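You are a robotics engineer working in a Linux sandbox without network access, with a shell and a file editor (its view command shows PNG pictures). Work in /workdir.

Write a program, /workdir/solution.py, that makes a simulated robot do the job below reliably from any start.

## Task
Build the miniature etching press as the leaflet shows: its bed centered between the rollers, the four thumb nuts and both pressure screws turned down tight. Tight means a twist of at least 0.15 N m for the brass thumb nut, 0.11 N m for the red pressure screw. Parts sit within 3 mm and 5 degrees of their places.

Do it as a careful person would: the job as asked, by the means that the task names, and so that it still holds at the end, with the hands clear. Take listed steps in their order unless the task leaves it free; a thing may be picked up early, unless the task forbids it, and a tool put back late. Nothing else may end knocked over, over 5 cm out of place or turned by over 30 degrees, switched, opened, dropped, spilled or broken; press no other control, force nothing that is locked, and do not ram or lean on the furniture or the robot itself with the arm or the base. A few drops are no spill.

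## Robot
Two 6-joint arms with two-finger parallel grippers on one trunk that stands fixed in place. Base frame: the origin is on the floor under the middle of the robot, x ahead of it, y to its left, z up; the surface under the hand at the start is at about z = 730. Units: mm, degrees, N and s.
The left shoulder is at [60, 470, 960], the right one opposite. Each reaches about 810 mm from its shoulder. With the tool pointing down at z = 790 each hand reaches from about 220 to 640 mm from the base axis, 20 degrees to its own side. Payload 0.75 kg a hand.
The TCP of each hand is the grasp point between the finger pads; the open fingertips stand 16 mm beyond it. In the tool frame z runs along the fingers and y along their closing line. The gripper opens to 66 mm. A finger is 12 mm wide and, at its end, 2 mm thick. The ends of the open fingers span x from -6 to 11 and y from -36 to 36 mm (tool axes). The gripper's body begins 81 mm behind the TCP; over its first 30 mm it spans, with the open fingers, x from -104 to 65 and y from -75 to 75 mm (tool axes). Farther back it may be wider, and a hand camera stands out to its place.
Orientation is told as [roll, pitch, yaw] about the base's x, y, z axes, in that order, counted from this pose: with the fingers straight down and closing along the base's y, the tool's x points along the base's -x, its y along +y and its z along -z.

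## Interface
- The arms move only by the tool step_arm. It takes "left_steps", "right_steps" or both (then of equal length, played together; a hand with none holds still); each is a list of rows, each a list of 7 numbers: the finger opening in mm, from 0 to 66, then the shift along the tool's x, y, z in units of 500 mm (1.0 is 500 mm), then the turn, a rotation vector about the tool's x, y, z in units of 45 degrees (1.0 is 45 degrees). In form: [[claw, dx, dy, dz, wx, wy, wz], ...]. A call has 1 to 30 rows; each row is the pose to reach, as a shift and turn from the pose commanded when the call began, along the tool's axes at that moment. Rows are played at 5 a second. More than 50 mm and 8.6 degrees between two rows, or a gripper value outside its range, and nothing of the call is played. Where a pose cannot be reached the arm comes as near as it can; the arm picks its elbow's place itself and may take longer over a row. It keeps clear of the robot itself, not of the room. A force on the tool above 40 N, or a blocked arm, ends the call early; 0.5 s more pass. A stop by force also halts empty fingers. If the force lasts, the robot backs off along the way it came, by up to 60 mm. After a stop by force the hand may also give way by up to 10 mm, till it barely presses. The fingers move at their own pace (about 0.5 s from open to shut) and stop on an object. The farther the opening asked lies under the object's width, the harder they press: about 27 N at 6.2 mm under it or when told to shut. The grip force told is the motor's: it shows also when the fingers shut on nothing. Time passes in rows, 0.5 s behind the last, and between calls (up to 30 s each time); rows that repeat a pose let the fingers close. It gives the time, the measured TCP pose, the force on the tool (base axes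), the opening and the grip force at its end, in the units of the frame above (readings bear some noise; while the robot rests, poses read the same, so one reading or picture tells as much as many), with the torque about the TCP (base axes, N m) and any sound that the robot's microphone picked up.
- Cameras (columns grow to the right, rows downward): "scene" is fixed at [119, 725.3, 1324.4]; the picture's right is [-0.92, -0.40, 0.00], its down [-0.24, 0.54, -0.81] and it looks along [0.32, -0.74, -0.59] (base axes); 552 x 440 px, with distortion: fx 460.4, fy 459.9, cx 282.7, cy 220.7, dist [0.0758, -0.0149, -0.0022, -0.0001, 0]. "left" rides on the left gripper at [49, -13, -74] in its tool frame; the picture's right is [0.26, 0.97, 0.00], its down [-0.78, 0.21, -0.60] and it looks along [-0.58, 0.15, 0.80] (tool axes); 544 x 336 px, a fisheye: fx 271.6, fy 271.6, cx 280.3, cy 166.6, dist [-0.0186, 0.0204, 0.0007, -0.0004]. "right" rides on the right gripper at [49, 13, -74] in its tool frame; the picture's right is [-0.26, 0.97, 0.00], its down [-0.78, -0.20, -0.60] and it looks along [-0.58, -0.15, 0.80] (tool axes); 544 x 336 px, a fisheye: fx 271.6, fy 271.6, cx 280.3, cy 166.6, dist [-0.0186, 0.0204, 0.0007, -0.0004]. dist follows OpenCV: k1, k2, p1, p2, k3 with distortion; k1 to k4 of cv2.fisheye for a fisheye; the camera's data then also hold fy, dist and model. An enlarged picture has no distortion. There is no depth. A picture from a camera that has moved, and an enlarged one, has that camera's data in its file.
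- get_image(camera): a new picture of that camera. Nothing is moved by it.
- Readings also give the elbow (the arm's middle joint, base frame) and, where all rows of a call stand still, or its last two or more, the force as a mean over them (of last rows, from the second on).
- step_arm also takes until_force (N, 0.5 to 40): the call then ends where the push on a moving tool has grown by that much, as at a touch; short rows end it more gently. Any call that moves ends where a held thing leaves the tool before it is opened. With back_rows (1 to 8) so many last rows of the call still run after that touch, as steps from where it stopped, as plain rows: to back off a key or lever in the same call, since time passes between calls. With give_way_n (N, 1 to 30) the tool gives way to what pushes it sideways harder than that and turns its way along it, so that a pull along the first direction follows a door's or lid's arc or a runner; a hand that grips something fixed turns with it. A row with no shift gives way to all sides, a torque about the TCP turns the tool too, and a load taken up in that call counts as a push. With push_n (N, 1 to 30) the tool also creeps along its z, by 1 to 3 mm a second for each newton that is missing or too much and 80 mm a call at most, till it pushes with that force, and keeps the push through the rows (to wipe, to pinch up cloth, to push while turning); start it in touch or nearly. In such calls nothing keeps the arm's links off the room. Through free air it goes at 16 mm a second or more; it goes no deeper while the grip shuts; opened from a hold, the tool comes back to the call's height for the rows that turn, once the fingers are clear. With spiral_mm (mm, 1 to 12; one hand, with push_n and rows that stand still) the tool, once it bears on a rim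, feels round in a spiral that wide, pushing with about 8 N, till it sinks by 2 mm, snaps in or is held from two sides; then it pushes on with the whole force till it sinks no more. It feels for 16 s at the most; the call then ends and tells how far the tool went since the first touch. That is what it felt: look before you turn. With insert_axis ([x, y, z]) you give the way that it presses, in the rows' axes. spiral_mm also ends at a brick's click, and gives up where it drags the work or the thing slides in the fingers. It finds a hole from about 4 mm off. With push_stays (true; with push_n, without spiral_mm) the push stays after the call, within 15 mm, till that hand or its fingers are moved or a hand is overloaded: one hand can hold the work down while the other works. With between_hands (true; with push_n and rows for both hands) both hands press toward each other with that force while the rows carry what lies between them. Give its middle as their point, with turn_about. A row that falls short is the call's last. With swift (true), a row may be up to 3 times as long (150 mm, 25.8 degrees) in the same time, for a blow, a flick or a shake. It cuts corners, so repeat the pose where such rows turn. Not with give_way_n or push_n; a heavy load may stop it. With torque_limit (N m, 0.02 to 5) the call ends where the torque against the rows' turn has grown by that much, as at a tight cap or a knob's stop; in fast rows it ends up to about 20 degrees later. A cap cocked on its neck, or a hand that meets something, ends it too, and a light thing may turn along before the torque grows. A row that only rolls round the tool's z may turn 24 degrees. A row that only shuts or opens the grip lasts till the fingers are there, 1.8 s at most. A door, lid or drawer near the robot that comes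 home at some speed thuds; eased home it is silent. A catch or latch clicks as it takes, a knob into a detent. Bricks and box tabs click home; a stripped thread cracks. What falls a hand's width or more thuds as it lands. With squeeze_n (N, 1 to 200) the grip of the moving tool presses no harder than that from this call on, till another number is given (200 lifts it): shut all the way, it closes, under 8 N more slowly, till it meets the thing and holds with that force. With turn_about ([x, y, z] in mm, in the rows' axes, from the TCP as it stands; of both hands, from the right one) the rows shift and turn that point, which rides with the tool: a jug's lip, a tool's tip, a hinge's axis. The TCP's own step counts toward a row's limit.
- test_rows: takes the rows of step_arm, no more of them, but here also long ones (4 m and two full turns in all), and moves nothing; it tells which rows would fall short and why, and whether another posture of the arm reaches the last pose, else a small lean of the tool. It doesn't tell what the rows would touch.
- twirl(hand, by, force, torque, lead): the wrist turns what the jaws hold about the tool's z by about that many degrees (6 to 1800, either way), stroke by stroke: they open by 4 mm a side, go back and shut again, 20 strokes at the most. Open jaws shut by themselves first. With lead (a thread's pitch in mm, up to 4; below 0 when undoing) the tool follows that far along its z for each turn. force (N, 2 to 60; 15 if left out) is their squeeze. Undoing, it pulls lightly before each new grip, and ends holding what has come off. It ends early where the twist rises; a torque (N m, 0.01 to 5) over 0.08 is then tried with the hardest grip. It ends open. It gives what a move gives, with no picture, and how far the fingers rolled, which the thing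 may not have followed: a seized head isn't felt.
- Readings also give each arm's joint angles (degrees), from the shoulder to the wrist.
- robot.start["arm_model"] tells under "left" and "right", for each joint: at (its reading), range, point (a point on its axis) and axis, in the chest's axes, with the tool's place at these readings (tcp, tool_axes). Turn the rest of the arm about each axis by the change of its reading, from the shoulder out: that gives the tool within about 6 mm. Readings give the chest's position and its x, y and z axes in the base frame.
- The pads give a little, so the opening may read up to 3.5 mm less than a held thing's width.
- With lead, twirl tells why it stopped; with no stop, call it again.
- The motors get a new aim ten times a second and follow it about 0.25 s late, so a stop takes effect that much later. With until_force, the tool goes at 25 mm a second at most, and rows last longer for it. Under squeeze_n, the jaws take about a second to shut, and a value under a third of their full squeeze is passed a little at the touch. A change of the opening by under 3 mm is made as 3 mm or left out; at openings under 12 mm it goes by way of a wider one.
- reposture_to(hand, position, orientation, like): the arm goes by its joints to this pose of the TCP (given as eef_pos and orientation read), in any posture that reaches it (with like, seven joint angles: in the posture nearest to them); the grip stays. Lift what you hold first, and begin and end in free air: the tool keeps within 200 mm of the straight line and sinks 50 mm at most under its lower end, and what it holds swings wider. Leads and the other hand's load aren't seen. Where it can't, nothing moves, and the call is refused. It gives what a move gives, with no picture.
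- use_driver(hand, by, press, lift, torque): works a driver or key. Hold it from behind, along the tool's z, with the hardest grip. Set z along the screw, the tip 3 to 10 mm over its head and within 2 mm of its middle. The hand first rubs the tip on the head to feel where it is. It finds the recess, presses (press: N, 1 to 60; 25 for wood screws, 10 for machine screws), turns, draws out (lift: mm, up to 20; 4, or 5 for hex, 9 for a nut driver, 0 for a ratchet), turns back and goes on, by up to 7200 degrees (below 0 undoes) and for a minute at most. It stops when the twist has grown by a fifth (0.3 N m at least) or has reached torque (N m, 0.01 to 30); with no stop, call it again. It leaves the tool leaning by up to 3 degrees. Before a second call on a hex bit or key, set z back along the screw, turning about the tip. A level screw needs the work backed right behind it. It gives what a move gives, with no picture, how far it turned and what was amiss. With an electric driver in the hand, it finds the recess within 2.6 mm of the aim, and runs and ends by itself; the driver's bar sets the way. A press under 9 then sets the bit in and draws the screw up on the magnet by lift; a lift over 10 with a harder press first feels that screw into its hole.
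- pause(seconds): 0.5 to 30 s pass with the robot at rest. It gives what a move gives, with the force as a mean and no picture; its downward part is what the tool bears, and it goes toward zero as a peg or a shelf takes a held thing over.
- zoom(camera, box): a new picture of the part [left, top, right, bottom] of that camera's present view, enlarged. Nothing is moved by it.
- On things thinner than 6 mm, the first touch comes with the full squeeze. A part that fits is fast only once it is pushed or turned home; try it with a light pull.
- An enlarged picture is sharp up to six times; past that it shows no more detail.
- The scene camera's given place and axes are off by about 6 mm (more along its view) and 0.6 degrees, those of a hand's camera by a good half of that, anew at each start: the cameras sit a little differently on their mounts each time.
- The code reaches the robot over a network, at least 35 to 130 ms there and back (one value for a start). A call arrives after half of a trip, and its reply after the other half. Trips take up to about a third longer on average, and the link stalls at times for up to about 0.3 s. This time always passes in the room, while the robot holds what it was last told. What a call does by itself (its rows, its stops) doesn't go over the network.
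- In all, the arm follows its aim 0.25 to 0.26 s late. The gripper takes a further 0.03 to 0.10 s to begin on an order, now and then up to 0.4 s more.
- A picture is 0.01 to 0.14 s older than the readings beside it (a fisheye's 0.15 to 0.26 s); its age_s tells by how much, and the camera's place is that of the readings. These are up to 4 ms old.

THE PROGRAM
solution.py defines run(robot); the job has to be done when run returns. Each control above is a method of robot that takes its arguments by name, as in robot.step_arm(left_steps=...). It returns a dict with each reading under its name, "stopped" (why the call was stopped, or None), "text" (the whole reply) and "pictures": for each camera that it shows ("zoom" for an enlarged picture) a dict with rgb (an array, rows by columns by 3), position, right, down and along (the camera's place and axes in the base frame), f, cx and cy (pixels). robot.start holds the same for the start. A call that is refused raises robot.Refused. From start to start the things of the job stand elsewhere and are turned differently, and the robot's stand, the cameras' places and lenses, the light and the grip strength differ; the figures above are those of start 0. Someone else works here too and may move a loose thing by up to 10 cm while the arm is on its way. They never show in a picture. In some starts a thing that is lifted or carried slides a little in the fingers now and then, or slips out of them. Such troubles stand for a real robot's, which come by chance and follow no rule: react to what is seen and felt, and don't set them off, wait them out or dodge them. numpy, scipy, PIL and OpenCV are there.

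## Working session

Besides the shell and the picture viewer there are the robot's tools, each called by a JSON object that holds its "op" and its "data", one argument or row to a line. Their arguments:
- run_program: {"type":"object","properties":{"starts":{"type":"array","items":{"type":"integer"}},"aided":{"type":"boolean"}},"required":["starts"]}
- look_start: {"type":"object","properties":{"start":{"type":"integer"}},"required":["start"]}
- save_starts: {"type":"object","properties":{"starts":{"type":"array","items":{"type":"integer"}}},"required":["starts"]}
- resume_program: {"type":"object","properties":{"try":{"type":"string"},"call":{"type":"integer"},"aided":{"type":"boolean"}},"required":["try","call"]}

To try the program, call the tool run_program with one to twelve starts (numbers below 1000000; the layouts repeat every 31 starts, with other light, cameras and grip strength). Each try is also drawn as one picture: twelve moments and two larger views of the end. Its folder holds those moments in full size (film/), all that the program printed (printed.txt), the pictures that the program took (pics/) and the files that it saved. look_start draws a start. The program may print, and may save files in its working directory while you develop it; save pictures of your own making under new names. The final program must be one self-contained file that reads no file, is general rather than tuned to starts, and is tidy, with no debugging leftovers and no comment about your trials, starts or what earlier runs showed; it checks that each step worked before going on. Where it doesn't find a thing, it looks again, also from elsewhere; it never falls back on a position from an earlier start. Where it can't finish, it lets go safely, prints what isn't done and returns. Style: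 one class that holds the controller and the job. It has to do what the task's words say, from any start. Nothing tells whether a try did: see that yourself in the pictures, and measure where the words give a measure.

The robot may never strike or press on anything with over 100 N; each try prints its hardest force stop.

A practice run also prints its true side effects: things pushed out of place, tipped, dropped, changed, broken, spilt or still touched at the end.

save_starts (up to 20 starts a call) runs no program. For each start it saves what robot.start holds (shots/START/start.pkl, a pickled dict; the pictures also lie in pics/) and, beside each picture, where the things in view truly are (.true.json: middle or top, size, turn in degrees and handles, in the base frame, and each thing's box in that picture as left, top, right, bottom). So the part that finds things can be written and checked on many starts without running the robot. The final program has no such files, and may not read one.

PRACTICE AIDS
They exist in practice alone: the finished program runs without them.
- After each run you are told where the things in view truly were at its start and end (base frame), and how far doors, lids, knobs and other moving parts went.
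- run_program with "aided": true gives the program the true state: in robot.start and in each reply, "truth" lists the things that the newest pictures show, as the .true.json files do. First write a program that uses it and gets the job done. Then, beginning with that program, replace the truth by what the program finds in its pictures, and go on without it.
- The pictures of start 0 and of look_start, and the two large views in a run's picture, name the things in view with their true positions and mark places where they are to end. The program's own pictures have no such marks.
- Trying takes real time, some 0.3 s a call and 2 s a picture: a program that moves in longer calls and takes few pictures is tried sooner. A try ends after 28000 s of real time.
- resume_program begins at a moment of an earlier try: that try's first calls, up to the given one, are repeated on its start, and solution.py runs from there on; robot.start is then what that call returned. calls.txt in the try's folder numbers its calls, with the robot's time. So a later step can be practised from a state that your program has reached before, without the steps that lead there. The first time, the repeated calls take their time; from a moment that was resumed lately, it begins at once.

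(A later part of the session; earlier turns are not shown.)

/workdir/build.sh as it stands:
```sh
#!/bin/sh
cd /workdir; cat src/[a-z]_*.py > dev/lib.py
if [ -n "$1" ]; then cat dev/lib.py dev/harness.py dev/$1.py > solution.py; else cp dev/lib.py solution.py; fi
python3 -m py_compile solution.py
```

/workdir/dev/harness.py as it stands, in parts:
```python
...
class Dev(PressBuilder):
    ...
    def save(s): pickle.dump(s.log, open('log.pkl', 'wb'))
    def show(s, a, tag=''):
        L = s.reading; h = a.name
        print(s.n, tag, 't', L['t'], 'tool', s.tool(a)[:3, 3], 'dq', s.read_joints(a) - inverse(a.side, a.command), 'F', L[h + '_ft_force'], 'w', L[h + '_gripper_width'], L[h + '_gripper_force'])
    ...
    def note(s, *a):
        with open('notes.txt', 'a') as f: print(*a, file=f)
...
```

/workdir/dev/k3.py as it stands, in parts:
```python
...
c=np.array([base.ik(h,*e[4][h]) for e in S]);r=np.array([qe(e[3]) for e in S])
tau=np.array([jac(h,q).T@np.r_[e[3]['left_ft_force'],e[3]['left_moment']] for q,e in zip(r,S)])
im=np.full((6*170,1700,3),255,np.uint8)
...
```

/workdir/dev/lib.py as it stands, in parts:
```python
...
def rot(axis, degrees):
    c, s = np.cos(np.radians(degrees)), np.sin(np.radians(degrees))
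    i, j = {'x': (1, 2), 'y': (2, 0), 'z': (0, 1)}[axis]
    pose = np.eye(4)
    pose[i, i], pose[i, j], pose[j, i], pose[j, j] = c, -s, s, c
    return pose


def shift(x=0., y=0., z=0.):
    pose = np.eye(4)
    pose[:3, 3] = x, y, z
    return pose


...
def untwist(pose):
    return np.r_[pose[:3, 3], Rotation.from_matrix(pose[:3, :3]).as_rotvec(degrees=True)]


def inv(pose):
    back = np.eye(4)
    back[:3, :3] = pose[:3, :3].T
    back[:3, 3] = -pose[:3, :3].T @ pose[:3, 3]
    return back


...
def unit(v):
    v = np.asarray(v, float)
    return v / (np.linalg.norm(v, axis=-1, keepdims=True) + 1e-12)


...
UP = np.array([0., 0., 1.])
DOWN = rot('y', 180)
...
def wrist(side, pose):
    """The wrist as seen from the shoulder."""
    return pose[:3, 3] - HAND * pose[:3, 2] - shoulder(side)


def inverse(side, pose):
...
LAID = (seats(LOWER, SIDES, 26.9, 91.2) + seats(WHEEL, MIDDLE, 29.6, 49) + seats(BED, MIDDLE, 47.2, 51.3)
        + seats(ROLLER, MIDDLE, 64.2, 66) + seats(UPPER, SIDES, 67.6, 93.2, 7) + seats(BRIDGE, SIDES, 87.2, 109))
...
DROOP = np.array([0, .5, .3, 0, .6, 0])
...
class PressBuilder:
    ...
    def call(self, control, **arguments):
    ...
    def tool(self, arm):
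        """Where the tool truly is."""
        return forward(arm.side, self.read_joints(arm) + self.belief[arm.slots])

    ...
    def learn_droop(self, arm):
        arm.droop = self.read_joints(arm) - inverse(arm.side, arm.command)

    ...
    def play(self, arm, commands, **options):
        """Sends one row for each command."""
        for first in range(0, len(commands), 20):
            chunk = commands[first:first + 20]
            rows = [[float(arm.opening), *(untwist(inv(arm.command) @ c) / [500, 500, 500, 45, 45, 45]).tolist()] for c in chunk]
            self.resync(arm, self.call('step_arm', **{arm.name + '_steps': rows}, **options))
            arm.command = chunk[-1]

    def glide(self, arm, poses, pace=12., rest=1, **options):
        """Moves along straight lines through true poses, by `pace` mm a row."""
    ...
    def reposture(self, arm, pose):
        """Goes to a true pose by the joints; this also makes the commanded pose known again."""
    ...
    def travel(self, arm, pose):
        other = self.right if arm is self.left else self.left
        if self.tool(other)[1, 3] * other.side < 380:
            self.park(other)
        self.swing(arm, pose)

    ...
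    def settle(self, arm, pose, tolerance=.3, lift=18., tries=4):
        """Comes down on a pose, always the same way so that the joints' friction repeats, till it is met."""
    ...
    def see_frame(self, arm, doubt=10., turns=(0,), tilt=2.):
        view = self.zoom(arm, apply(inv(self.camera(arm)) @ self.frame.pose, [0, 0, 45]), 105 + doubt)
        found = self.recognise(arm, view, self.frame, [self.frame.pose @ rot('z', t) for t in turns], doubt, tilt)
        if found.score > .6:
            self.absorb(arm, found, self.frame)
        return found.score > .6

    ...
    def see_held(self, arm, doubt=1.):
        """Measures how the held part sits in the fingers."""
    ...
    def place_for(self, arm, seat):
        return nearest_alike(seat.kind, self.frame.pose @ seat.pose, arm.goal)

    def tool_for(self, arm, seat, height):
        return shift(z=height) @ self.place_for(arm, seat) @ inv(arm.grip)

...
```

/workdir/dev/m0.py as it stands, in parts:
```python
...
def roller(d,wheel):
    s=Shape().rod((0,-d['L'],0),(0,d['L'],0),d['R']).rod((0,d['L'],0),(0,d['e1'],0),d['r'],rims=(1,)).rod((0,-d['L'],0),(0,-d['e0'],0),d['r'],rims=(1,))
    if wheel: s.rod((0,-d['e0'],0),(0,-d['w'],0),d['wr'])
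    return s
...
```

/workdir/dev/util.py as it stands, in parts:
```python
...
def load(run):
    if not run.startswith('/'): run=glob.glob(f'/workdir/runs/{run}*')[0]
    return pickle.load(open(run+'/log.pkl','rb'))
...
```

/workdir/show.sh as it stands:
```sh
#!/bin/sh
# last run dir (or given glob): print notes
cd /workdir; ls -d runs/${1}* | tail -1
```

```bash
cd /workdir && cat $(./show.sh)/notes.txt
```

```text
step 4  0.15 [ 0.00  0.05  0.23  0.02 -0.07  0.09] [-0.50  0.70 -1.69] [60.9, 42.5, 0.0, 57.6, 2.3, 81.6, 66.5] 238.7
step 4  0.30 [-0.00  0.03  0.28  0.02 -0.09  0.08] [-0.50  0.80 -1.69] [60.9, 42.5, 0.0, 57.6, 2.3, 81.6, 66.5] 239.5
step 4  0.45 [ 0.00 -0.00  0.51 -0.02 -0.20  0.08] [-0.70  1.40 -2.59] [60.9, 42.5, 0.0, 57.8, 2.3, 81.6, 66.5] 240.3
step 4  0.60 [-0.02  0.02  0.57  0.03 -0.15  0.05] [-0.90  1.80 -3.09] [60.9, 42.5, 0.0, 57.9, 2.3, 81.6, 66.5] 241.1
step 4  0.75 [-0.02  0.02  0.57  0.03 -0.15  0.05] [-0.90  1.80 -3.09] [60.9, 42.5, 0.0, 57.9, 2.3, 81.6, 66.5] 241.9
step 4  0.90 [-0.03  0.03  0.56  0.04  0.84  0.03] [-2.50  4.80 -2.97] [60.9, 42.5, 0.0, 57.9, 2.3, 82.6, 66.5] 242.8
step 4  1.05 [-0.03  0.03  0.56  0.04  0.84  0.03] [-2.50  4.80 -2.97] [60.9, 42.5, 0.0, 57.9, 2.3, 82.6, 66.5] 243.6
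step 4  1.20 [-0.03  0.03  0.56  0.04  0.84  0.03] [-2.50  4.80 -2.97] [60.9, 42.5, 0.0, 57.9, 2.3, 82.6, 66.5] 244.4
step 4  0.90 [-0.03  0.03  0.56  0.04  0.84  0.03] [-2.50  4.80 -2.97] [60.9, 42.5, 0.0, 57.9, 2.3, 82.6, 66.5] 245.3
step 4  0.60 [-0.00 -0.01  0.63 -0.04  0.24  0.07] [-1.60  3.20 -2.98] [60.9, 42.5, 0.0, 57.9, 2.2, 82.0, 66.5] 246.1
step 4  0.45 [-0.00 -0.01  0.63 -0.04  0.24  0.07] [-1.60  3.20 -2.98] [60.9, 42.5, 0.0, 57.9, 2.2, 82.0, 66.5] 246.9
step 4  0.30 [-0.00 -0.01  0.63 -0.04  0.24  0.07] [-1.60  3.20 -2.98] [60.9, 42.5, 0.0, 57.9, 2.2, 82.0, 66.5] 247.7
step 4  0.15 [-0.01  0.02  0.53 -0.16 -0.18 -0.00] [-0.30  1.80 -2.89] [60.9, 42.5, 0.0, 57.9, 2.2, 81.5, 66.5] 248.5
step 4  0.00 [-0.02 -0.00  0.57 -0.12 -0.29 -0.02] [-0.20  1.60 -2.90] [60.9, 42.5, 0.0, 57.9, 2.1, 81.4, 66.5] 249.3
step 4 -0.15 [-0.02 -0.04  0.63 -0.12 -0.32 -0.02] [-0.30  1.70 -2.90] [60.9, 42.5, 0.0, 57.9, 2.1, 81.5, 66.5] 250.1
step 4 -0.30 [ 0.01  0.07  0.27 -0.16  0.03  0.02] [-0.30  1.40 -1.99] [60.9, 42.5, 0.0, 57.7, 2.1, 81.6, 66.5] 250.9
repo 4  0.15 [-0.01 -0.05  0.49 -0.13 -0.39 -0.00] [ 0.10  0.90 -2.10] [60.9, 42.5, 0.0, 57.7, 2.1, 81.4, 66.5] 251.8
repo 4  0.30 [ 0.02  0.02  0.36 -0.12 -0.10  0.02] [-0.40  1.20 -2.00] [60.9, 42.5, 0.0, 57.7, 2.1, 81.6, 66.5] 252.6
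repo 4  0.45 [ 0.02  0.02  0.36 -0.12 -0.10  0.02] [-0.40  1.20 -2.00] [60.9, 42.5, 0.0, 57.7, 2.1, 81.6, 66.5] 253.4
repo 4  0.60 [ 0.04  0.05  0.37 -0.16 -0.05  0.05] [-0.60  1.40 -2.29] [60.9, 42.5, 0.0, 57.8, 2.1, 81.6, 66.5] 254.2
repo 4  0.75 [ 0.01  0.05  0.39 -0.16  0.70  0.01] [-1.60  3.90 -2.28] [60.9, 42.5, 0.0, 57.8, 2.1, 82.3, 66.5] 255.0
repo 4  0.90 [-0.03  0.02  0.43 -0.07  0.72 -0.04] [-1.70  4.10 -2.27] [60.9, 42.5, 0.0, 57.8, 2.1, 82.4, 66.5] 255.8
repo 4  1.05 [-0.03  0.02  0.43 -0.07  0.72 -0.04] [-1.70  4.10 -2.27] [60.9, 42.5, 0.0, 57.8, 2.1, 82.4, 66.5] 256.6
repo 4  1.20 [ 0.03  0.04  0.53 -0.16  0.56  0.03] [-1.90  3.90 -2.98] [60.9, 42.5, 0.0, 57.9, 2.1, 82.2, 66.4] 257.4
repo 4  0.90 [ 0.03  0.02  0.57 -0.16  0.54  0.02] [-1.90  4.00 -2.98] [60.9, 42.5, 0.0, 57.9, 2.1, 82.2, 66.5] 258.3
repo 4  0.60 [-0.02 -0.00  0.50 -0.11  0.76 -0.03] [-1.90  4.50 -2.37] [60.9, 42.5, 0.0, 57.8, 2.1, 82.5, 66.5] 259.1
repo 4  0.45 [-0.01 -0.00  0.44 -0.10  0.06  0.08] [-0.60  2.10 -2.19] [60.9, 42.5, 0.0, 57.8, 2.1, 81.8, 66.5] 259.9
repo 4  0.30 [-0.02  0.01  0.41 -0.10  0.07  0.07] [-0.50  2.10 -2.19] [60.9, 42.5, 0.0, 57.8, 2.1, 81.8, 66.5] 260.7
repo 4  0.15 [-0.01 -0.02  0.46 -0.14  0.15  0.09] [-0.70  2.50 -2.09] [60.9, 42.5, 0.0, 57.8, 2.1, 81.9, 66.5] 261.6
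repo 4  0.00 [ 0.01  0.02  0.38 -0.18  0.28  0.12] [-0.80  2.60 -2.09] [60.9, 42.5, 0.0, 57.8, 2.1, 81.9, 66.5] 262.4
repo 4 -0.15 [ 0.01 -0.03  0.50 -0.27 -0.60  0.14] [ 0.70  0.50 -2.41] [60.9, 42.5, 0.0, 57.8, 2.0, 81.2, 66.5] 263.2
repo 4 -0.30 [ 0.01 -0.03  0.50 -0.27 -0.60  0.14] [ 0.70  0.50 -2.41] [60.9, 42.5, 0.0, 57.8, 2.0, 81.2, 66.5] 264.1
repo 3  0.15 [-0.02  0.05  0.34  0.10 -0.35  0.05] [-0.30  0.20 -2.20] [60.9, 42.5, 0.0, 57.8, 2.3, 81.3, 66.4] 264.9
repo 3  0.30 [-0.01  0.04  0.36  0.10 -0.36  0.06] [-0.40  0.20 -2.20] [60.9, 42.5, 0.0, 57.8, 2.4, 81.3, 66.4] 265.7
repo 3  0.45 [-0.01  0.04  0.36  0.10 -0.36  0.06] [-0.40  0.20 -2.20] [60.9, 42.5, 0.0, 57.8, 2.4, 81.3, 66.4] 266.5
repo 3  0.60 [ 0.01 -0.03  0.50  0.42 -0.40  0.03] [-1.70 -0.10 -2.19] [60.9, 42.5, 0.0, 57.8, 2.7, 81.4, 66.4] 267.4
repo 3  0.75 [-0.01 -0.01  0.45  0.47 -0.25  0.00] [-1.90  0.20 -2.19] [60.9, 42.5, 0.0, 57.8, 2.7, 81.5, 66.5] 268.2
repo 3  0.90 [ 0.01  0.04  0.37  0.43 -0.12  0.03] [-2.00  0.30 -2.19] [60.9, 42.5, 0.0, 57.8, 2.7, 81.5, 66.5] 269.0
repo 3  1.05 [ 0.09  0.02  0.39  0.43 -0.13  0.11] [-2.70  0.00 -2.09] [61.0, 42.5, 0.0, 57.8, 2.7, 81.5, 66.6] 269.8
repo 3  1.20 [ 0.09  0.02  0.45  0.69 -0.52  0.16] [-2.90 -1.40 -2.39] [61.0, 42.5, 0.0, 57.8, 3.0, 81.1, 66.6] 270.6
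repo 3  0.90 [ 0.09  0.02  0.45  0.69 -0.52  0.16] [-2.90 -1.40 -2.39] [61.0, 42.5, 0.0, 57.8, 3.0, 81.1, 66.6] 271.4
repo 3  0.60 [ 0.09  0.05  0.46  0.66 -0.24  0.06] [-3.30 -0.40 -2.68] [61.0, 42.5, 0.0, 57.8, 3.0, 81.5, 66.5] 272.2
repo 3  0.45 [ 0.09  0.05  0.46  0.66 -0.24  0.06] [-3.30 -0.40 -2.68] [61.0, 42.5, 0.0, 57.8, 3.0, 81.5, 66.5] 273.1
repo 3  0.30 [ 0.09  0.03  0.46  0.20 -0.19  0.03] [-2.00  0.50 -2.59] [61.0, 42.5, 0.0, 57.8, 2.4, 81.5, 66.5] 273.9
repo 3  0.15 [ 0.09  0.03  0.46  0.20 -0.19  0.03] [-2.00  0.50 -2.59] [61.0, 42.5, 0.0, 57.8, 2.4, 81.5, 66.5] 274.7
repo 3  0.00 [ 0.10  0.00  0.50  0.15 -0.34  0.06] [-1.80  0.20 -2.59] [61.0, 42.5, 0.0, 57.8, 2.4, 81.4, 66.5] 275.5
repo 3 -0.15 [ 0.10  0.00  0.50  0.15 -0.34  0.06] [-1.80  0.20 -2.59] [61.0, 42.5, 0.0, 57.8, 2.4, 81.4, 66.5] 276.3
repo 3 -0.30 [ 0.10  0.02  0.50 -0.36 -0.46  0.04] [-0.10  0.71 -2.80] [61.0, 42.5, 0.0, 57.8, 1.9, 81.3, 66.5] 277.1
```

```bash
cd /workdir
cat > dev/x9.py <<'E'
def slope_settle(s,arm,pose,radial,tang):
    out=unit([*wrist(arm.side,pose)[:2],0]); side=np.cross(UP,out); lean=UP-radial*out+tang*side
    at=lambda h: shift(*h*lean)@pose
    s.glide(arm,[at(45),at(24)],8); s.learn_droop(arm)
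    s.glide(arm,[at(15)],8)
    txt=''
    for h in (15,9,4.5,1.5,0,-3):
        if h<15:
            way=(at(max(h,0))-s.tool(arm))[:3,3] if h>=0 else np.array([0,0,h])
            s.play(arm,[shift(*way*k)@arm.command for k in (.5,1)])
        e=(s.tool(arm)-at(max(h,0)))[:3,3]
        txt+=' | %5.2f %5.2f %5.2f'%(e@out,e@side,e[2]-min(h,0))
    s.note(arm.name[0],'%.2f %.2f'%(radial,tang),txt,untwist(inv(pose)@s.tool(arm))[3:])
def run(robot):
    s=Dev(robot,'018_start5/state_213')
    try:
        for arm,p,yaw in ((s.left,(317,-9,900),0),(s.left,(313,76,900),0),(s.right,(330,20,900),90)):
            pose=shift(*p)@rot('z',yaw)@DOWN
            s.travel(arm,shift(z=30)@pose)
            for radial,tang in ((.2,.3),(.2,.3),(-.2,.3),(-.2,.3),(0,.3),(0,0),(.35,.5)):
                slope_settle(s,arm,pose,radial,tang)
    finally: s.save()
E
./build.sh x9
```

```text
(no output)
```

{"op": "resume_program", "data": {
  "try": "018_start5",
  "call": 213
}}

```text
start 5: the program ran to its end; ended at 437 s after 155 calls; force stops 0; side effects: none; picture: runs/020_start5/film.png
truly, at the start (base frame, mm): handwheel roller middle [513.0, -127.0, 755.0], turned -85.0 degrees; miniature press bed middle [485.0, 263.0, 734.0], turned -87.0 degrees; plain steel roller middle [580.0, -111.0, 755.0], turned -85.0 degrees; brass lower bearing middle [320.0, 248.0, 739.0], turned -75.0 degrees; black upper bearing middle [315.0, 191.0, 741.0], turned 168.0 degrees; press bridge middle [462.0, 406.0, 736.0], turned -91.0 degrees; brass lower bearing middle [716.0, 293.0, 739.0], turned -24.0 degrees; black upper bearing middle [268.0, 264.0, 741.0], turned 30.0 degrees; press bridge middle [573.0, 346.0, 736.0], turned 120.0 degrees; brass thumb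 nut middle [363.0, -53.0, 737.0], turned -129.0 degrees; brass thumb nut middle [283.0, -79.0, 737.0], turned -77.0 degrees; red pressure screw middle [434.0, -236.0, 758.0], turned -99.0 degrees; brass thumb nut middle [324.0, -166.0, 737.0], turned -5.0 degrees; brass thumb nut middle [366.0, -112.0, 737.0], turned -97.0 degrees; red pressure screw middle [426.0, -288.0, 758.0], turned -99.0 degrees; screw block middle [430.0, -262.0, 741.0], turned -99.0 degrees
truly, at the end (base frame, mm): handwheel roller middle [513.0, -127.0, 755.0], turned -85.0 degrees; miniature press bed middle [485.0, 263.0, 734.0], turned -87.0 degrees; plain steel roller middle [580.0, -111.0, 755.0], turned -85.0 degrees; brass lower bearing middle [317.0, -9.0, 757.0], turned -87.0 degrees; black upper bearing middle [315.0, 191.0, 741.0], turned 168.0 degrees; press bridge middle [462.0, 406.0, 736.0], turned -91.0 degrees; brass lower bearing middle [716.0, 293.0, 739.0], turned -24.0 degrees; black upper bearing middle [268.0, 264.0, 741.0], turned 30.0 degrees; press bridge middle [573.0, 346.0, 736.0], turned 120.0 degrees; brass thumb nut middle [363.0, -53.0, 737.0], turned -129.0 degrees; brass thumb nut middle [283.0, -79.0, 737.0], turned -77.0 degrees; red pressure screw middle [434.0, -236.0, 758.0], turned -99.0 degrees; brass thumb nut middle [324.0, -166.0, 737.0], turned -5.0 degrees; brass thumb nut middle [366.0, -112.0, 737.0], turned -97.0 degrees; red pressure screw middle [426.0, -288.0, 758.0], turned -99.0 degrees; miniature press frame middle [315.0, 34.0, 782.0], turned -86.0 degrees
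```

```bash
cd /workdir && cat $(./show.sh)/notes.txt
```

```text
l 0.20 0.30  | -1.19  0.68 -1.54 | -2.21 -0.12  2.66 | -0.69 -0.17 -0.44 |  0.00  0.60  0.26 |  1.22 -0.55  0.36 |  2.59 -0.95  2.15 [ 0.09 -0.09  0.13]
l 0.20 0.30  | -0.73  1.11  2.85 |  0.43 -0.28  2.25 | -0.00 -0.99 -1.05 | -0.02 -0.07  0.95 |  0.33 -0.08 -0.95 |  0.15 -0.21 -0.25 [ 0.28 -0.2  -0.08]
l -0.20 0.30  | -0.19  1.01 -3.34 |  0.31  0.69  0.36 | -0.30 -0.33  0.56 | -0.56  0.47  0.76 |  0.34 -0.08  1.96 | -0.16 -0.16  1.86 [-0.01  0.11 -0.48]
l -0.20 0.30  |  0.06  0.65 -2.35 | -0.35 -0.32 -2.34 | -0.62  0.98 -0.93 |  0.99 -0.25  1.56 | -0.48 -0.33 -1.64 | -0.53 -0.41 -0.04 [-0.31  0.12 -0.28]
l 0.00 0.30  | -0.09  1.54  0.66 | -0.33  0.18  0.56 |  0.91 -0.38  4.15 | -0.32 -0.07 -0.05 | -0.70 -0.32 -1.05 |  0.46 -0.26  1.75 [ 0.38 -0.21 -0.28]
l 0.00 0.00  |  0.13  0.14  2.45 |  0.34 -0.08  3.14 | -0.42 -0.01  0.24 | -0.16 -0.15  1.54 |  0.52  0.05  2.34 |  0.69 -0.04  2.83 [ 0.76 -0.53 -0.17]
l 0.35 0.50  | -1.04 -0.74 -2.14 | -0.06  0.60  0.76 |  0.13  0.66  0.16 |  0.35 -0.11  0.46 |  0.55 -0.31  1.46 |  2.39 -0.28  2.65 [ 0.49 -0.01  0.03]
l 0.20 0.30  | -0.57 -0.60 -1.24 | -0.48 -0.10  1.36 |  0.55  0.01  0.36 |  0.73  1.01 -0.04 |  0.13 -0.84  0.36 | -0.04 -0.73  0.06 [-0.39 -0.17  0.06]
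l 0.20 0.30  |  0.92  0.22  0.55 | -0.66  1.44  0.56 | -0.09 -1.00 -0.55 | -0.75 -0.18 -1.14 | -0.70  0.64 -0.44 |  0.31  0.35  0.86 [ 0.21 -0.1  -0.03]
l -0.20 0.30  | -0.32 -0.70 -3.74 |  0.32  0.99 -0.03 | -0.90 -0.21 -0.83 |  0.16 -0.44  1.47 |  0.15  0.10  1.26 | -0.80  0.11  1.56 [-0.08  0.12 -0.13]
l -0.20 0.30  | -0.31  0.96 -0.14 |  0.53  0.38  1.96 | -1.36  0.20 -0.14 |  0.34  0.04  2.35 | -0.55  0.31  0.35 | -0.31  0.51  2.05 [ 0.51 -0.21 -0.13]
l 0.00 0.30  |  0.80 -0.67  4.64 | -0.60  1.20 -0.36 | -0.81 -0.16  0.64 |  0.35  0.71 -0.46 |  0.84  0.25  0.04 |  0.03  0.30  0.24 [ 0.8  -0.42 -0.13]
l 0.00 0.00  | -0.33  0.63 -0.74 |  0.75  0.65  1.36 | -0.88  0.16  0.16 | -0.04 -0.37 -0.43 |  0.40 -0.42  0.86 |  0.04 -0.42  0.96 [-0.39 -0.07  0.16]
l 0.35 0.50  |  0.27 -0.09 -0.05 | -0.48 -0.32 -0.04 |  0.34 -0.44  0.06 | -0.43  0.41 -1.14 | -1.26 -0.42 -1.83 | -0.04 -0.37 -0.04 [-0.08  0.12 -0.04]
r 0.20 0.30  | -0.36  1.02  0.29 |  0.35  0.25  6.20 |  1.01 -0.95  0.79 | -0.54 -0.37 -1.11 | -0.76  0.14 -0.01 | -0.08  0.18  1.00 [ 0.41 -0.53 -0.34]
r 0.20 0.30  |  0.61  1.58  2.21 | -0.89  0.45  0.50 | -0.27 -0.08 -1.01 | -1.70 -0.57 -3.82 | -1.42 -0.36 -0.12 | -0.85 -0.15  0.37 [-0.07  0.28 -0.29]
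r -0.20 0.30  | -0.34  2.09  0.43 | -0.27  0.82  0.75 |  0.38 -0.04  0.35 | -0.53  0.11 -0.45 | -0.05  0.43  1.04 |  0.44 -1.24  2.55 [-0.08 -0.12 -0.09]
r -0.20 0.30  |  0.73  1.66  0.07 | -1.41  0.85  0.08 |  0.65 -0.92  4.68 |  1.63 -0.03  1.58 | -1.35  0.37 -5.42 | -2.37  0.36 -6.02 [ 0.02  0.17 -0.26]
r 0.00 0.30  |  0.49  0.71  3.40 | -0.39  0.63 -0.81 |  0.75  0.57  3.40 |  0.41 -0.56  0.30 | -0.56 -0.21 -2.61 | -0.65 -0.03 -1.81 [ 0.32 -0.33 -0.25]
r 0.00 0.00  |  0.09 -0.29  6.99 |  0.34 -0.04  0.49 | -0.36  0.02 -1.32 | -0.32  0.16  0.08 |  0.17  0.10  2.08 |  0.77 -0.13  4.09 [ 0.41 -0.73 -0.23]
r 0.35 0.50  | -0.57  0.40 -0.71 |  1.31  0.40  0.08 |  2.25  1.23  4.79 | -0.47 -0.17 -3.12 | -1.61 -0.81 -1.92 | -1.11 -1.09  1.08 [ 0.21 -0.42 -0.14]
```

```bash
cd /workdir && cat > dev/hops2.py <<'E'
import sys; sys.path.insert(0,'/workdir/dev')
from util import *
exec(open('/workdir/dev/lib.py').read())
np.set_printoptions(precision=2,suppress=True,linewidth=200,floatmode='fixed',sign=' ')
L=load(sys.argv[1]); h=sys.argv[2]; a,b=int(sys.argv[3]),int(sys.argv[4]); side=1 if h=='left' else -1
pc=pq=None
for e,f in zip(L,L[1:]):
    n,name,kw,d,c=e[:5]
    if a<=n<=b and 'left_eef_pos' in d and name!='zoom':
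        P=shift(*d[h+'_eef_pos']);P[:3,:3]=Rotation.from_euler('xyz',d[h+'_orientation'],degrees=True).as_matrix();P=P@DOWN
        C=inverse(side,f[4]['arms'][h]['command']);Q=inverse(side,P)
        if pc is not None: print(n,'dc',(C-pc)[[0,1,2,4]],'dq',(Q-pq)[[0,1,2,4]],'q-c',(Q-C)[[0,1,2,4]],'pitch %.2f'%(Q-C)[[1,2,4]].sum())
        pc,pq=C,Q
E
python3 dev/hops2.py 020 left 216 245; python3 dev/hops2.py 020 right 340 355
```

```text
217 dc [ 0.59  0.11  0.58 -0.61] dq [ 0.50 -0.03  1.12 -0.87] q-c [-0.39  0.97  0.70 -0.20] pitch 1.47
218 dc [ 0.26  0.76 -0.51 -0.25] dq [ 0.29  0.18  0.01 -0.11] q-c [-0.37  0.40  1.22 -0.06] pitch 1.55
219 dc [ 0.13  1.04 -0.51 -0.53] dq [ 0.15  0.89 -0.16 -0.73] q-c [-0.35  0.26  1.56 -0.26] pitch 1.55
220 dc [ 0.08  0.43 -0.29 -0.14] dq [ 0.01  0.43 -0.34 -0.09] q-c [-0.41  0.26  1.51 -0.21] pitch 1.55
221 dc [ 0.11  0.13  0.09 -0.23] dq [ 0.19  0.33 -0.34 -0.13] q-c [-0.33  0.45  1.08 -0.11] pitch 1.42
222 dc [ 0.00  0.09  0.41 -0.50] dq [ 0.04  0.20 -0.14 -0.29] q-c [-0.29  0.57  0.52  0.11] pitch 1.20
223 dc [-0.87 -3.16  0.36  2.79] dq [-0.86 -2.94  0.29  2.42] q-c [-0.28  0.79  0.45 -0.26] pitch 0.97
224 dc [ 0.27  1.03  0.14 -0.82] dq [ 0.18  0.73  0.15 -0.56] q-c [-0.37  0.49  0.45  0.00] pitch 0.94
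225 dc [ 0.31  0.75  0.34 -1.09] dq [ 0.31  0.65  0.08 -0.92] q-c [-0.37  0.39  0.19  0.18] pitch 0.76
226 dc [ 0.11  0.33  0.70 -1.03] dq [ 0.24  0.47  0.65 -1.03] q-c [-0.25  0.53  0.14  0.18] pitch 0.85
227 dc [-0.01  0.22 -0.03 -0.19] dq [-0.02  0.11 -0.00 -0.20] q-c [-0.26  0.41  0.17  0.18] pitch 0.76
228 dc [ 0.04  0.17  0.16 -0.33] dq [ 0.07  0.18  0.33 -0.64] q-c [-0.23  0.42  0.34 -0.13] pitch 0.63
229 dc [ 0.00  0.11  0.38 -0.49] dq [ 0.01  0.04  0.37 -0.41] q-c [-0.22  0.35  0.33 -0.05] pitch 0.63
230 dc [-0.73  0.45 -6.97  6.52] dq [-0.69  1.78 -6.84  6.39] q-c [-0.18  1.68  0.46 -0.18] pitch 1.97
231 dc [ 0.18 -1.26  2.37 -2.11] dq [ 0.05 -0.86  2.28 -2.05] q-c [-0.30  2.08  0.37 -0.12] pitch 2.34
232 dc [ 0.30 -0.25  0.96 -0.71] dq [ 0.21 -0.23  0.86 -0.72] q-c [-0.39  2.10  0.27 -0.13] pitch 2.25
233 dc [ 0.22 -0.25  1.38 -1.13] dq [ 0.27 -0.42  1.59 -1.31] q-c [-0.35  1.93  0.49 -0.31] pitch 2.11
234 dc [ 0.06 -0.00  0.68 -0.68] dq [ 0.01 -0.14  0.79 -0.65] q-c [-0.40  1.80  0.59 -0.28] pitch 2.11
235 dc [ 0.10  0.13  0.20 -0.33] dq [ 0.09  0.09 -0.10 -0.08] q-c [-0.40  1.76  0.29 -0.02] pitch 2.02
236 dc [ 0.00  0.08  0.43 -0.51] dq [ 0.01 -0.02  0.63 -0.61] q-c [-0.39  1.66  0.49 -0.13] pitch 2.02
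237 dc [-0.95  0.66 -6.05  5.39] dq [-0.81  0.38 -6.16  5.51] q-c [-0.26  1.38  0.38 -0.00] pitch 1.75
238 dc [ 0.36 -0.06  2.48 -2.20] dq [ 0.29  0.03  2.76 -2.56] q-c [-0.33  1.47  0.66 -0.37] pitch 1.77
239 dc [ 0.26 -0.30  1.24 -0.94] dq [ 0.30  0.02  1.12 -0.82] q-c [-0.28  1.79  0.54 -0.25] pitch 2.08
240 dc [ 0.11 -0.11  0.61 -0.50] dq [-0.01 -0.09  0.77 -0.54] q-c [-0.40  1.80  0.69 -0.29] pitch 2.21
241 dc [ 0.20  0.05  0.30 -0.35] dq [ 0.26  0.04  0.03 -0.33] q-c [-0.34  1.79  0.42 -0.26] pitch 1.95
242 dc [ 0.02 -0.28  1.09 -0.81] dq [ 0.05 -0.10  1.09 -0.76] q-c [-0.31  1.97  0.42 -0.22] pitch 2.17
243 dc [ 0.00  0.08  0.43 -0.51] dq [-0.01 -0.04  0.35 -0.40] q-c [-0.32  1.84  0.34 -0.11] pitch 2.08
244 dc [-0.88 -0.49 -3.49  3.98] dq [-0.72 -0.58 -3.21  3.69] q-c [-0.16  1.75  0.63 -0.39] pitch 1.99
245 dc [ 0.19 -0.17  1.11 -1.17] dq [ 0.02  0.02  0.64 -0.65] q-c [-0.33  1.95  0.15  0.13] pitch 2.22
341 dc [ 1.05  1.41 -8.00  6.55] dq [ 0.91  1.37 -7.37  6.10] q-c [ 0.13  2.18  0.32  0.00] pitch 2.50
342 dc [-0.28 -0.63  3.02 -2.44] dq [-0.09 -0.60  2.95 -2.59] q-c [ 0.32  2.21  0.26 -0.15] pitch 2.31
343 dc [-0.36 -0.69  2.43 -1.73] dq [-0.26 -0.84  2.72 -1.65] q-c [ 0.42  2.05  0.55 -0.07] pitch 2.52
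344 dc [-0.23  0.19  0.52 -0.70] dq [-0.32  0.14 -0.28 -0.07] q-c [ 0.32  2.00 -0.25  0.56] pitch 2.30
345 dc [-0.00 -0.34  2.10 -1.75] dq [-0.01 -0.03  1.23 -1.42] q-c [ 0.32  2.30 -1.11  0.89] pitch 2.08
346 dc [-0.05 -0.55  1.59 -1.05] dq [ 0.02 -0.25  2.09 -1.30] q-c [ 0.39  2.60 -0.62  0.63] pitch 2.61
347 dc [ 0.00  0.06  0.47 -0.53] dq [-0.00 -0.20  1.07 -0.87] q-c [ 0.38  2.34 -0.02  0.29] pitch 2.62
348 dc [ 0.91  0.26 -6.83  6.55] dq [ 0.74 -0.32 -6.19  6.25] q-c [ 0.21  1.76  0.62 -0.00] pitch 2.38
349 dc [-0.36  0.43  1.39 -1.70] dq [-0.24  0.02  1.51 -1.87] q-c [ 0.33  1.35  0.73 -0.17] pitch 1.91
350 dc [-0.26 -0.14  2.06 -1.90] dq [-0.21 -0.01  1.96 -1.81] q-c [ 0.38  1.49  0.64 -0.08] pitch 2.05
351 dc [-0.20  0.17  0.40 -0.55] dq [-0.14 -0.03  0.11 -0.44] q-c [ 0.45  1.29  0.35  0.04] pitch 1.69
352 dc [-0.15 -0.15  1.49 -1.34] dq [-0.21  0.03  1.11 -1.13] q-c [ 0.39  1.47 -0.02  0.25] pitch 1.69
353 dc [ 0.01 -0.10  0.52 -0.43] dq [-0.01  0.05  0.75 -0.58] q-c [ 0.38  1.61  0.20  0.09] pitch 1.91
354 dc [ 0.00  0.06  0.47 -0.52] dq [ 0.02  0.04  0.35 -0.39] q-c [ 0.40  1.59  0.09  0.23] pitch 1.91
355 dc [ 0.15  0.12 -6.59  6.44] dq [-0.02 -0.03 -6.23  6.18] q-c [ 0.23  1.44  0.44 -0.02] pitch 1.86
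```

```bash
cd /workdir
cat > dev/x10.py <<'E'
def run(robot):
    s=Dev(robot,'018_start5/state_200'); arm=s.left; seat=LAID[0]
    try:
        for dx,dy in ((0,0),(1.5,0),(0,1.5),(-1.5,-1.5),(1.5,-1)):
            s.settle(arm,shift(dx,dy)@s.tool_for(arm,seat,seat.entry+2.5),tolerance=.8,lift=30,tries=2)
            s.note('before',untwist(inv(s.place_for(arm,seat))@s.tool(arm)@arm.grip)); t=s.reading['t']
            r=s.call('step_arm',left_steps=[[0,0,0,0,0,0,0]]*2,push_n=6,spiral_mm=3)
            s.note([l for l in r['text'].split('\n') if not l.startswith(('left_','right_','chest'))], r['left_ft_force'],'dt',r['t']-t)
            s.note('after',untwist(inv(s.place_for(arm,seat))@s.tool(arm)@arm.grip))
            s.see_held(arm); s.see_frame(arm,2)
            arm.droop=DROOP
            s.reposture(arm,s.tool(arm)); s.show(arm)
            s.glide(arm,[s.tool_for(arm,seat,seat.entry+25)],8)
            s.see_held(arm); s.see_frame(arm,2)
    finally: s.save()
E
./build.sh x10
```

```text
(no output)
```

{"op": "resume_program", "data": {
  "try": "018_start5",
  "call": 200
}}

```text
start 5: the program ran to its end; ended at 366 s after 44 calls; force stops 0; side effects: ep seat0 is still touched; picture: runs/021_start5/film.png
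truly, at the start (base frame, mm): handwheel roller middle [513.0, -127.0, 755.0], turned -85.0 degrees; miniature press bed middle [485.0, 263.0, 734.0], turned -87.0 degrees; plain steel roller middle [580.0, -111.0, 755.0], turned -85.0 degrees; brass lower bearing middle [320.0, 248.0, 739.0], turned -75.0 degrees; black upper bearing middle [315.0, 191.0, 741.0], turned 168.0 degrees; press bridge middle [462.0, 406.0, 736.0], turned -91.0 degrees; brass lower bearing middle [716.0, 293.0, 739.0], turned -24.0 degrees; black upper bearing middle [268.0, 264.0, 741.0], turned 30.0 degrees; press bridge middle [573.0, 346.0, 736.0], turned 120.0 degrees; brass thumb nut middle [363.0, -53.0, 737.0], turned -129.0 degrees; brass thumb nut middle [283.0, -79.0, 737.0], turned -77.0 degrees; red pressure screw middle [434.0, -236.0, 758.0], turned -99.0 degrees; brass thumb nut middle [324.0, -166.0, 737.0], turned -5.0 degrees; brass thumb nut middle [366.0, -112.0, 737.0], turned -97.0 degrees; red pressure screw middle [426.0, -288.0, 758.0], turned -99.0 degrees; screw block middle [430.0, -262.0, 741.0], turned -99.0 degrees
truly, at the end (base frame, mm): handwheel roller middle [513.0, -127.0, 755.0], turned -85.0 degrees; miniature press bed middle [485.0, 263.0, 734.0], turned -87.0 degrees; plain steel roller middle [580.0, -111.0, 755.0], turned -85.0 degrees; brass lower bearing middle [314.0, -4.0, 827.0], turned -86.0 degrees; black upper bearing middle [315.0, 191.0, 741.0], turned 168.0 degrees; press bridge middle [462.0, 406.0, 736.0], turned -91.0 degrees; brass lower bearing middle [716.0, 293.0, 739.0], turned -24.0 degrees; black upper bearing middle [268.0, 264.0, 741.0], turned 30.0 degrees; press bridge middle [573.0, 346.0, 736.0], turned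 120.0 degrees; brass thumb nut middle [363.0, -53.0, 737.0], turned -129.0 degrees; brass thumb nut middle [283.0, -79.0, 737.0], turned -77.0 degrees; red pressure screw middle [434.0, -236.0, 758.0], turned -99.0 degrees; brass thumb nut middle [324.0, -166.0, 737.0], turned -5.0 degrees; brass thumb nut middle [366.0, -112.0, 737.0], turned -97.0 degrees; red pressure screw middle [426.0, -288.0, 758.0], turned -99.0 degrees; miniature press frame middle [315.0, 34.0, 782.0], turned -86.0 degrees
202 STOP step_arm stopped in row 2 (left hand): it sank and bears again, or is held from two sides; the commanded pose is now the measured one
205  t 245.9 tool [320.08  -8.05 767.01] dq [ 0.01  0.52  0.26 -0.    0.62  0.01] F [1.0, -0.1, 5.4] w 18.3 33.1
214  t 277.5 tool [320.02  -7.91 766.71] dq [ 0.   0.5  0.3 -0.   0.6  0.1] F [-0.6, -0.2, 7.2] w 18.3 32.9
223  t 309.3 tool [319.57  -7.54 766.87] dq [ 0.    0.52  0.25  0.    0.63 -0.2 ] F [-6.3, 9.8, 4.9] w 18.3 32.8
232  t 336.8 tool [318.33 -11.13 830.28] dq [-0.    0.46  0.36  0.04  0.49 -0.02] F [1.2, -1.6, 9.0] w 18.3 33.2
241  t 362.1 tool [319.33  -7.06 766.5 ] dq [ 0.01  0.51  0.47 -0.05  0.28  0.03] F [-0.8, 0.0, 3.9] w 18.3 33.2
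```

```bash
cd /workdir && grep -v 'absorb\|settle' $(./show.sh)/notes.txt
```

```text
before [ 0.59 -0.1  67.51  0.25  0.01  0.04]
['t: 244.7', "left joints allow a turn about the tool's z of: [240.0, -110.0]", 'the left tool went since the first touch: [0.3, 0.9, -64.2]', 'stopped in row 2 (left hand): it sank and bears again, or is held from two sides; the commanded pose is now the measured one'] [-2.3, 3.4, 2.6] dt 15.0
after [-0.13  0.67  0.12  0.06 -0.29  0.17]
203 held lower bea s0.49 n725 change [-0.33 -0.07 -0.44  0.02  0.68 -0.26] pos [ 3.33  0.49 10.43] w 18.3
207 held lower bea s0.73 n720 change [-0.02 -0.03 -0.02  0.28 -0.08  0.1 ] pos [ 3.65  0.44 10.02] w 18.3
before [-2.38 -0.19 66.48 -0.21  0.17  0.2 ]
['t: 276.2', "left joints allow a turn about the tool's z of: [240.0, -110.0]", 'the left tool went since the first touch: [0.1, 0.2, -0.1]'] [-2.8, 6.1, 7.8] dt 21.399999999999977
after [-0.22  0.35  0.11 -0.03  0.39  0.34]
212 held lower bea s0.49 n729 change [ 0.2   0.06  0.18 -0.34  0.43 -0.11] pos [3.86 0.37 9.84] w 18.3
216 held lower bea s0.75 n719 change [0.06 0.06 0.18 0.22 0.92 0.07] pos [3.71 0.37 9.84] w 18.3
before [ 0.06 -0.51 67.5   0.01 -0.12 -0.07]
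['t: 308.0', "left joints allow a turn about the tool's z of: [240.0, -110.0]", 'the left tool went since the first touch: [-0.2, 0.2, 0.0]'] [-0.5, 2.2, 8.8] dt 21.69999999999999
after [ 0.59  0.36  0.32  0.79  0.42 -0.4 ]
221 held lower bea s0.55 n728 change [ 0.2   0.02  0.23 -0.46 -0.32 -0.17] pos [3.92 0.35 9.62] w 18.3
225 held lower bea s0.75 n726 change [-0.05  0.01  0.02  0.28  0.06  0.2 ] pos [3.87 0.33 9.6 ] w 18.3
before [ 0.76  2.33 66.19  0.21 -0.16  0.01]
['t: 335.6', "left joints allow a turn about the tool's z of: [240.0, -100.0]", 'the left tool went since the first touch: [-0.9, -0.7, -1.1]'] [-8.4, 5.2, 9.1] dt 17.5
after [ 1.79  2.99 63.62 -0.34 -1.28  0.89]
230 held lower bea s0.75 n724 change [ 0.03  0.12  0.21  0.03 -0.22  0.12] pos [3.91 0.21 9.39] w 18.3
234 held lower bea s0.75 n716 change [-0.07 -0.02 -0.19 -0.05 -0.12 -0.14] pos [3.84 0.23 9.58] w 18.3
before [-0.64  0.9  65.47  0.14  0.15  0.19]
['t: 360.7', "left joints allow a turn about the tool's z of: [240.0, -110.0]", 'the left tool went since the first touch: [-2.2, 2.7, -63.7]'] [2.7, -1.1, 3.4] dt 16.599999999999966
after [0.76 0.44 1.14 0.82 0.49 0.54]
239 held lower bea s0.49 n703 change [ 0.01 -0.1   0.04 -0.87  0.02 -0.2 ] pos [3.85 0.33 9.54] w 18.3
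243 held lower bea s0.75 n724 change [ 0.03 -0.08  0.23  0.07  0.17  0.04] pos [3.87 0.31 9.35] w 18.3
```

```bash
cd /workdir
cat > dev/x9.py <<'E'
def hops(s,arm,pose,shape,pace):
    out=unit([*wrist(arm.side,pose)[:2],0]); side=np.cross(UP,out)
    E=[]
    for k in range(7):
        s.glide(arm,[shift(*(u*UP+r*out+t*side))@pose for u,r,t in shape]+[pose],pace); s.learn_droop(arm)
        e=(s.tool(arm)-pose)[:3,3]
        s.play(arm,[shift(z=-z)@arm.command for z in (2,4)])
        f=(s.tool(arm)-pose)[:3,3]-e
        E.append([e@out,e@side,e[2],f@out,f@side,f[2]])
    E=np.array(E)
    s.note(arm.name[0],shape,pace,'rms',np.sqrt((E[1:,:3]**2).mean(0)),'then',E[1:,3:].mean(0),E[1:,3:].std(0),'droop',arm.droop)
def run(robot):
    s=Dev(robot,'018_start5/state_213')
    try:
        for arm,p,yaw in ((s.left,(425,40,835),0),(s.left,(425,150,835),0),(s.right,(425,-30,845),0)):
            pose=shift(*p)@rot('z',yaw)@DOWN
            s.travel(arm,shift(z=30)@pose)
            for shape,pace in (([(30,-12,8),(18,0,0)],8),([(45,-12,8),(30,0,0)],8),([(20,-14,8),(8,-1,1)],5),([(45,-12,10),(30,0,3)],4)):
                hops(s,arm,pose,shape,pace)
    finally: s.save()
E
./build.sh x9
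```

```text
(no output)
```

{"op": "resume_program", "data": {
  "try": "018_start5",
  "call": 213
}}

```text
start 5: the program ran to its end; ended at 687 s after 199 calls; force stops 0; side effects: none; picture: runs/022_start5/film.png
truly, at the start (base frame, mm): handwheel roller middle [513.0, -127.0, 755.0], turned -85.0 degrees; miniature press bed middle [485.0, 263.0, 734.0], turned -87.0 degrees; plain steel roller middle [580.0, -111.0, 755.0], turned -85.0 degrees; brass lower bearing middle [320.0, 248.0, 739.0], turned -75.0 degrees; black upper bearing middle [315.0, 191.0, 741.0], turned 168.0 degrees; press bridge middle [462.0, 406.0, 736.0], turned -91.0 degrees; brass lower bearing middle [716.0, 293.0, 739.0], turned -24.0 degrees; black upper bearing middle [268.0, 264.0, 741.0], turned 30.0 degrees; press bridge middle [573.0, 346.0, 736.0], turned 120.0 degrees; brass thumb nut middle [363.0, -53.0, 737.0], turned -129.0 degrees; brass thumb nut middle [283.0, -79.0, 737.0], turned -77.0 degrees; red pressure screw middle [434.0, -236.0, 758.0], turned -99.0 degrees; brass thumb nut middle [324.0, -166.0, 737.0], turned -5.0 degrees; brass thumb nut middle [366.0, -112.0, 737.0], turned -97.0 degrees; red pressure screw middle [426.0, -288.0, 758.0], turned -99.0 degrees; screw block middle [430.0, -262.0, 741.0], turned -99.0 degrees
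truly, at the end (base frame, mm): handwheel roller middle [513.0, -127.0, 755.0], turned -85.0 degrees; miniature press bed middle [485.0, 263.0, 734.0], turned -87.0 degrees; plain steel roller middle [580.0, -111.0, 755.0], turned -85.0 degrees; brass lower bearing middle [317.0, -9.0, 757.0], turned -87.0 degrees; black upper bearing middle [315.0, 191.0, 741.0], turned 168.0 degrees; press bridge middle [462.0, 406.0, 736.0], turned -91.0 degrees; brass lower bearing middle [716.0, 293.0, 739.0], turned -24.0 degrees; black upper bearing middle [268.0, 264.0, 741.0], turned 30.0 degrees; press bridge middle [573.0, 346.0, 736.0], turned 120.0 degrees; brass thumb nut middle [363.0, -53.0, 737.0], turned -129.0 degrees; brass thumb nut middle [283.0, -79.0, 737.0], turned -77.0 degrees; red pressure screw middle [434.0, -236.0, 758.0], turned -99.0 degrees; brass thumb nut middle [324.0, -166.0, 737.0], turned -5.0 degrees; brass thumb nut middle [366.0, -112.0, 737.0], turned -97.0 degrees; red pressure screw middle [426.0, -288.0, 758.0], turned -99.0 degrees; miniature press frame middle [315.0, 34.0, 782.0], turned -86.0 degrees
```

```bash
cd /workdir && cat $(./show.sh)/notes.txt
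```

```text
l [(30, -12, 8), (18, 0, 0)] 8 rms [1.66 0.52 1.7 ] then [ 0.24 -0.07 -2.88] [0.8  0.12 1.41] droop [-0.3   0.73 -0.3  -0.03  0.51 -0.3 ]
l [(45, -12, 8), (30, 0, 0)] 8 rms [0.88 0.44 0.52] then [-0.5  -0.01 -4.66] [0.74 0.09 0.33] droop [-0.27  0.36  0.41  0.03 -0.09 -0.2 ]
l [(20, -14, 8), (8, -1, 1)] 5 rms [3.06 0.49 2.9 ] then [ 1.17 -0.16 -2.39] [0.54 0.34 0.86] droop [-0.28  0.77  0.69  0.1   0.1  -0.44]
l [(45, -12, 10), (30, 0, 3)] 4 rms [0.96 0.55 0.98] then [-0.09 -0.21 -3.65] [0.42 0.17 0.84] droop [-0.31  0.56  0.45 -0.02  0.03 -0.35]
l [(30, -12, 8), (18, 0, 0)] 8 rms [0.88 0.4  1.33] then [ 0.24  0.01 -3.12] [0.73 0.18 0.73] droop [-0.27  0.49  0.21 -0.26 -0.09  0.12]
l [(45, -12, 8), (30, 0, 0)] 8 rms [0.5  1.05 0.4 ] then [ 0.28  0.12 -3.73] [0.21 0.14 0.21] droop [-0.18  0.51 -0.06  0.17  0.43 -0.02]
l [(20, -14, 8), (8, -1, 1)] 5 rms [0.43 0.33 0.49] then [ 1.32 -0.21 -3.04] [0.43 0.36 0.62] droop [-0.44  0.58  0.63  0.2   0.16 -0.42]
l [(45, -12, 10), (30, 0, 3)] 4 rms [0.48 0.66 0.5 ] then [-0.16 -0.2  -3.57] [0.4 0.2 0.5] droop [-0.31  0.61 -0.18  0.01  0.22 -0.04]
r [(30, -12, 8), (18, 0, 0)] 8 rms [0.7  0.66 0.29] then [-0.32 -0.12 -4.9 ] [0.5  0.27 1.06] droop [ 0.4   0.54  0.12 -0.06  0.22  0.04]
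r [(45, -12, 8), (30, 0, 0)] 8 rms [0.71 0.51 1.2 ] then [-0.25 -0.1  -4.52] [0.29 0.11 0.74] droop [ 0.34  0.91 -0.21 -0.01  0.28  0.11]
r [(20, -14, 8), (8, -1, 1)] 5 rms [1.36 1.26 1.44] then [ 1.26 -0.28 -1.92] [0.48 0.53 0.57] droop [ 0.35  0.45  0.99 -0.05  0.07  0.44]
r [(45, -12, 10), (30, 0, 3)] 4 rms [0.42 0.98 0.74] then [ 0.23 -0.08 -3.57] [0.52 0.27 0.8 ] droop [ 0.42  0.87 -0.38  0.02  0.35  0.46]
```

```bash
cd /workdir
cat > dev/x10.py <<'E'
def run(robot):
    s=Dev(robot,'018_start5/state_200'); arm=s.left; seat=LAID[0]
    np.set_printoptions(precision=2,suppress=True,linewidth=200,floatmode='fixed',sign=' ')
    try:
        pose=s.tool_for(arm,seat,seat.entry+2.5)
        out=unit([*wrist(arm.side,pose)[:2],0]); side=np.cross(UP,out)
        rng=np.random.default_rng(0)
        for k in range(30):
            pose=shift(*rng.normal(0,.4,2))@s.tool_for(arm,seat,seat.entry+2.5)
            s.glide(arm,[shift(*(u*UP+r*out+t*side))@pose for u,r,t in [(45,-12,8),(30,0,0)]]+[pose],8)
            old=arm.droop; s.learn_droop(arm)
            if k: arm.droop=(old+arm.droop)/2
            m=lambda: untwist(inv(s.place_for(arm,seat))@s.tool(arm)@arm.grip)-[0,0,seat.entry,0,0,0]
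            a=m()
            s.play(arm,[shift(z=-(a[2]+4)*f)@arm.command for f in (.33,.67,1)])
            b=m()
            s.note('IN ' if b[2]<-1.5 else 'rim',a[:3],b,s.reading['left_ft_force'])
            s.play(arm,[shift(z=z)@arm.command for z in (8,16,24)])
            if k%10==9: s.see_frame(arm,2); s.see_held(arm)
    finally: s.save()
E
./build.sh x10
```

```text
(no output)
```

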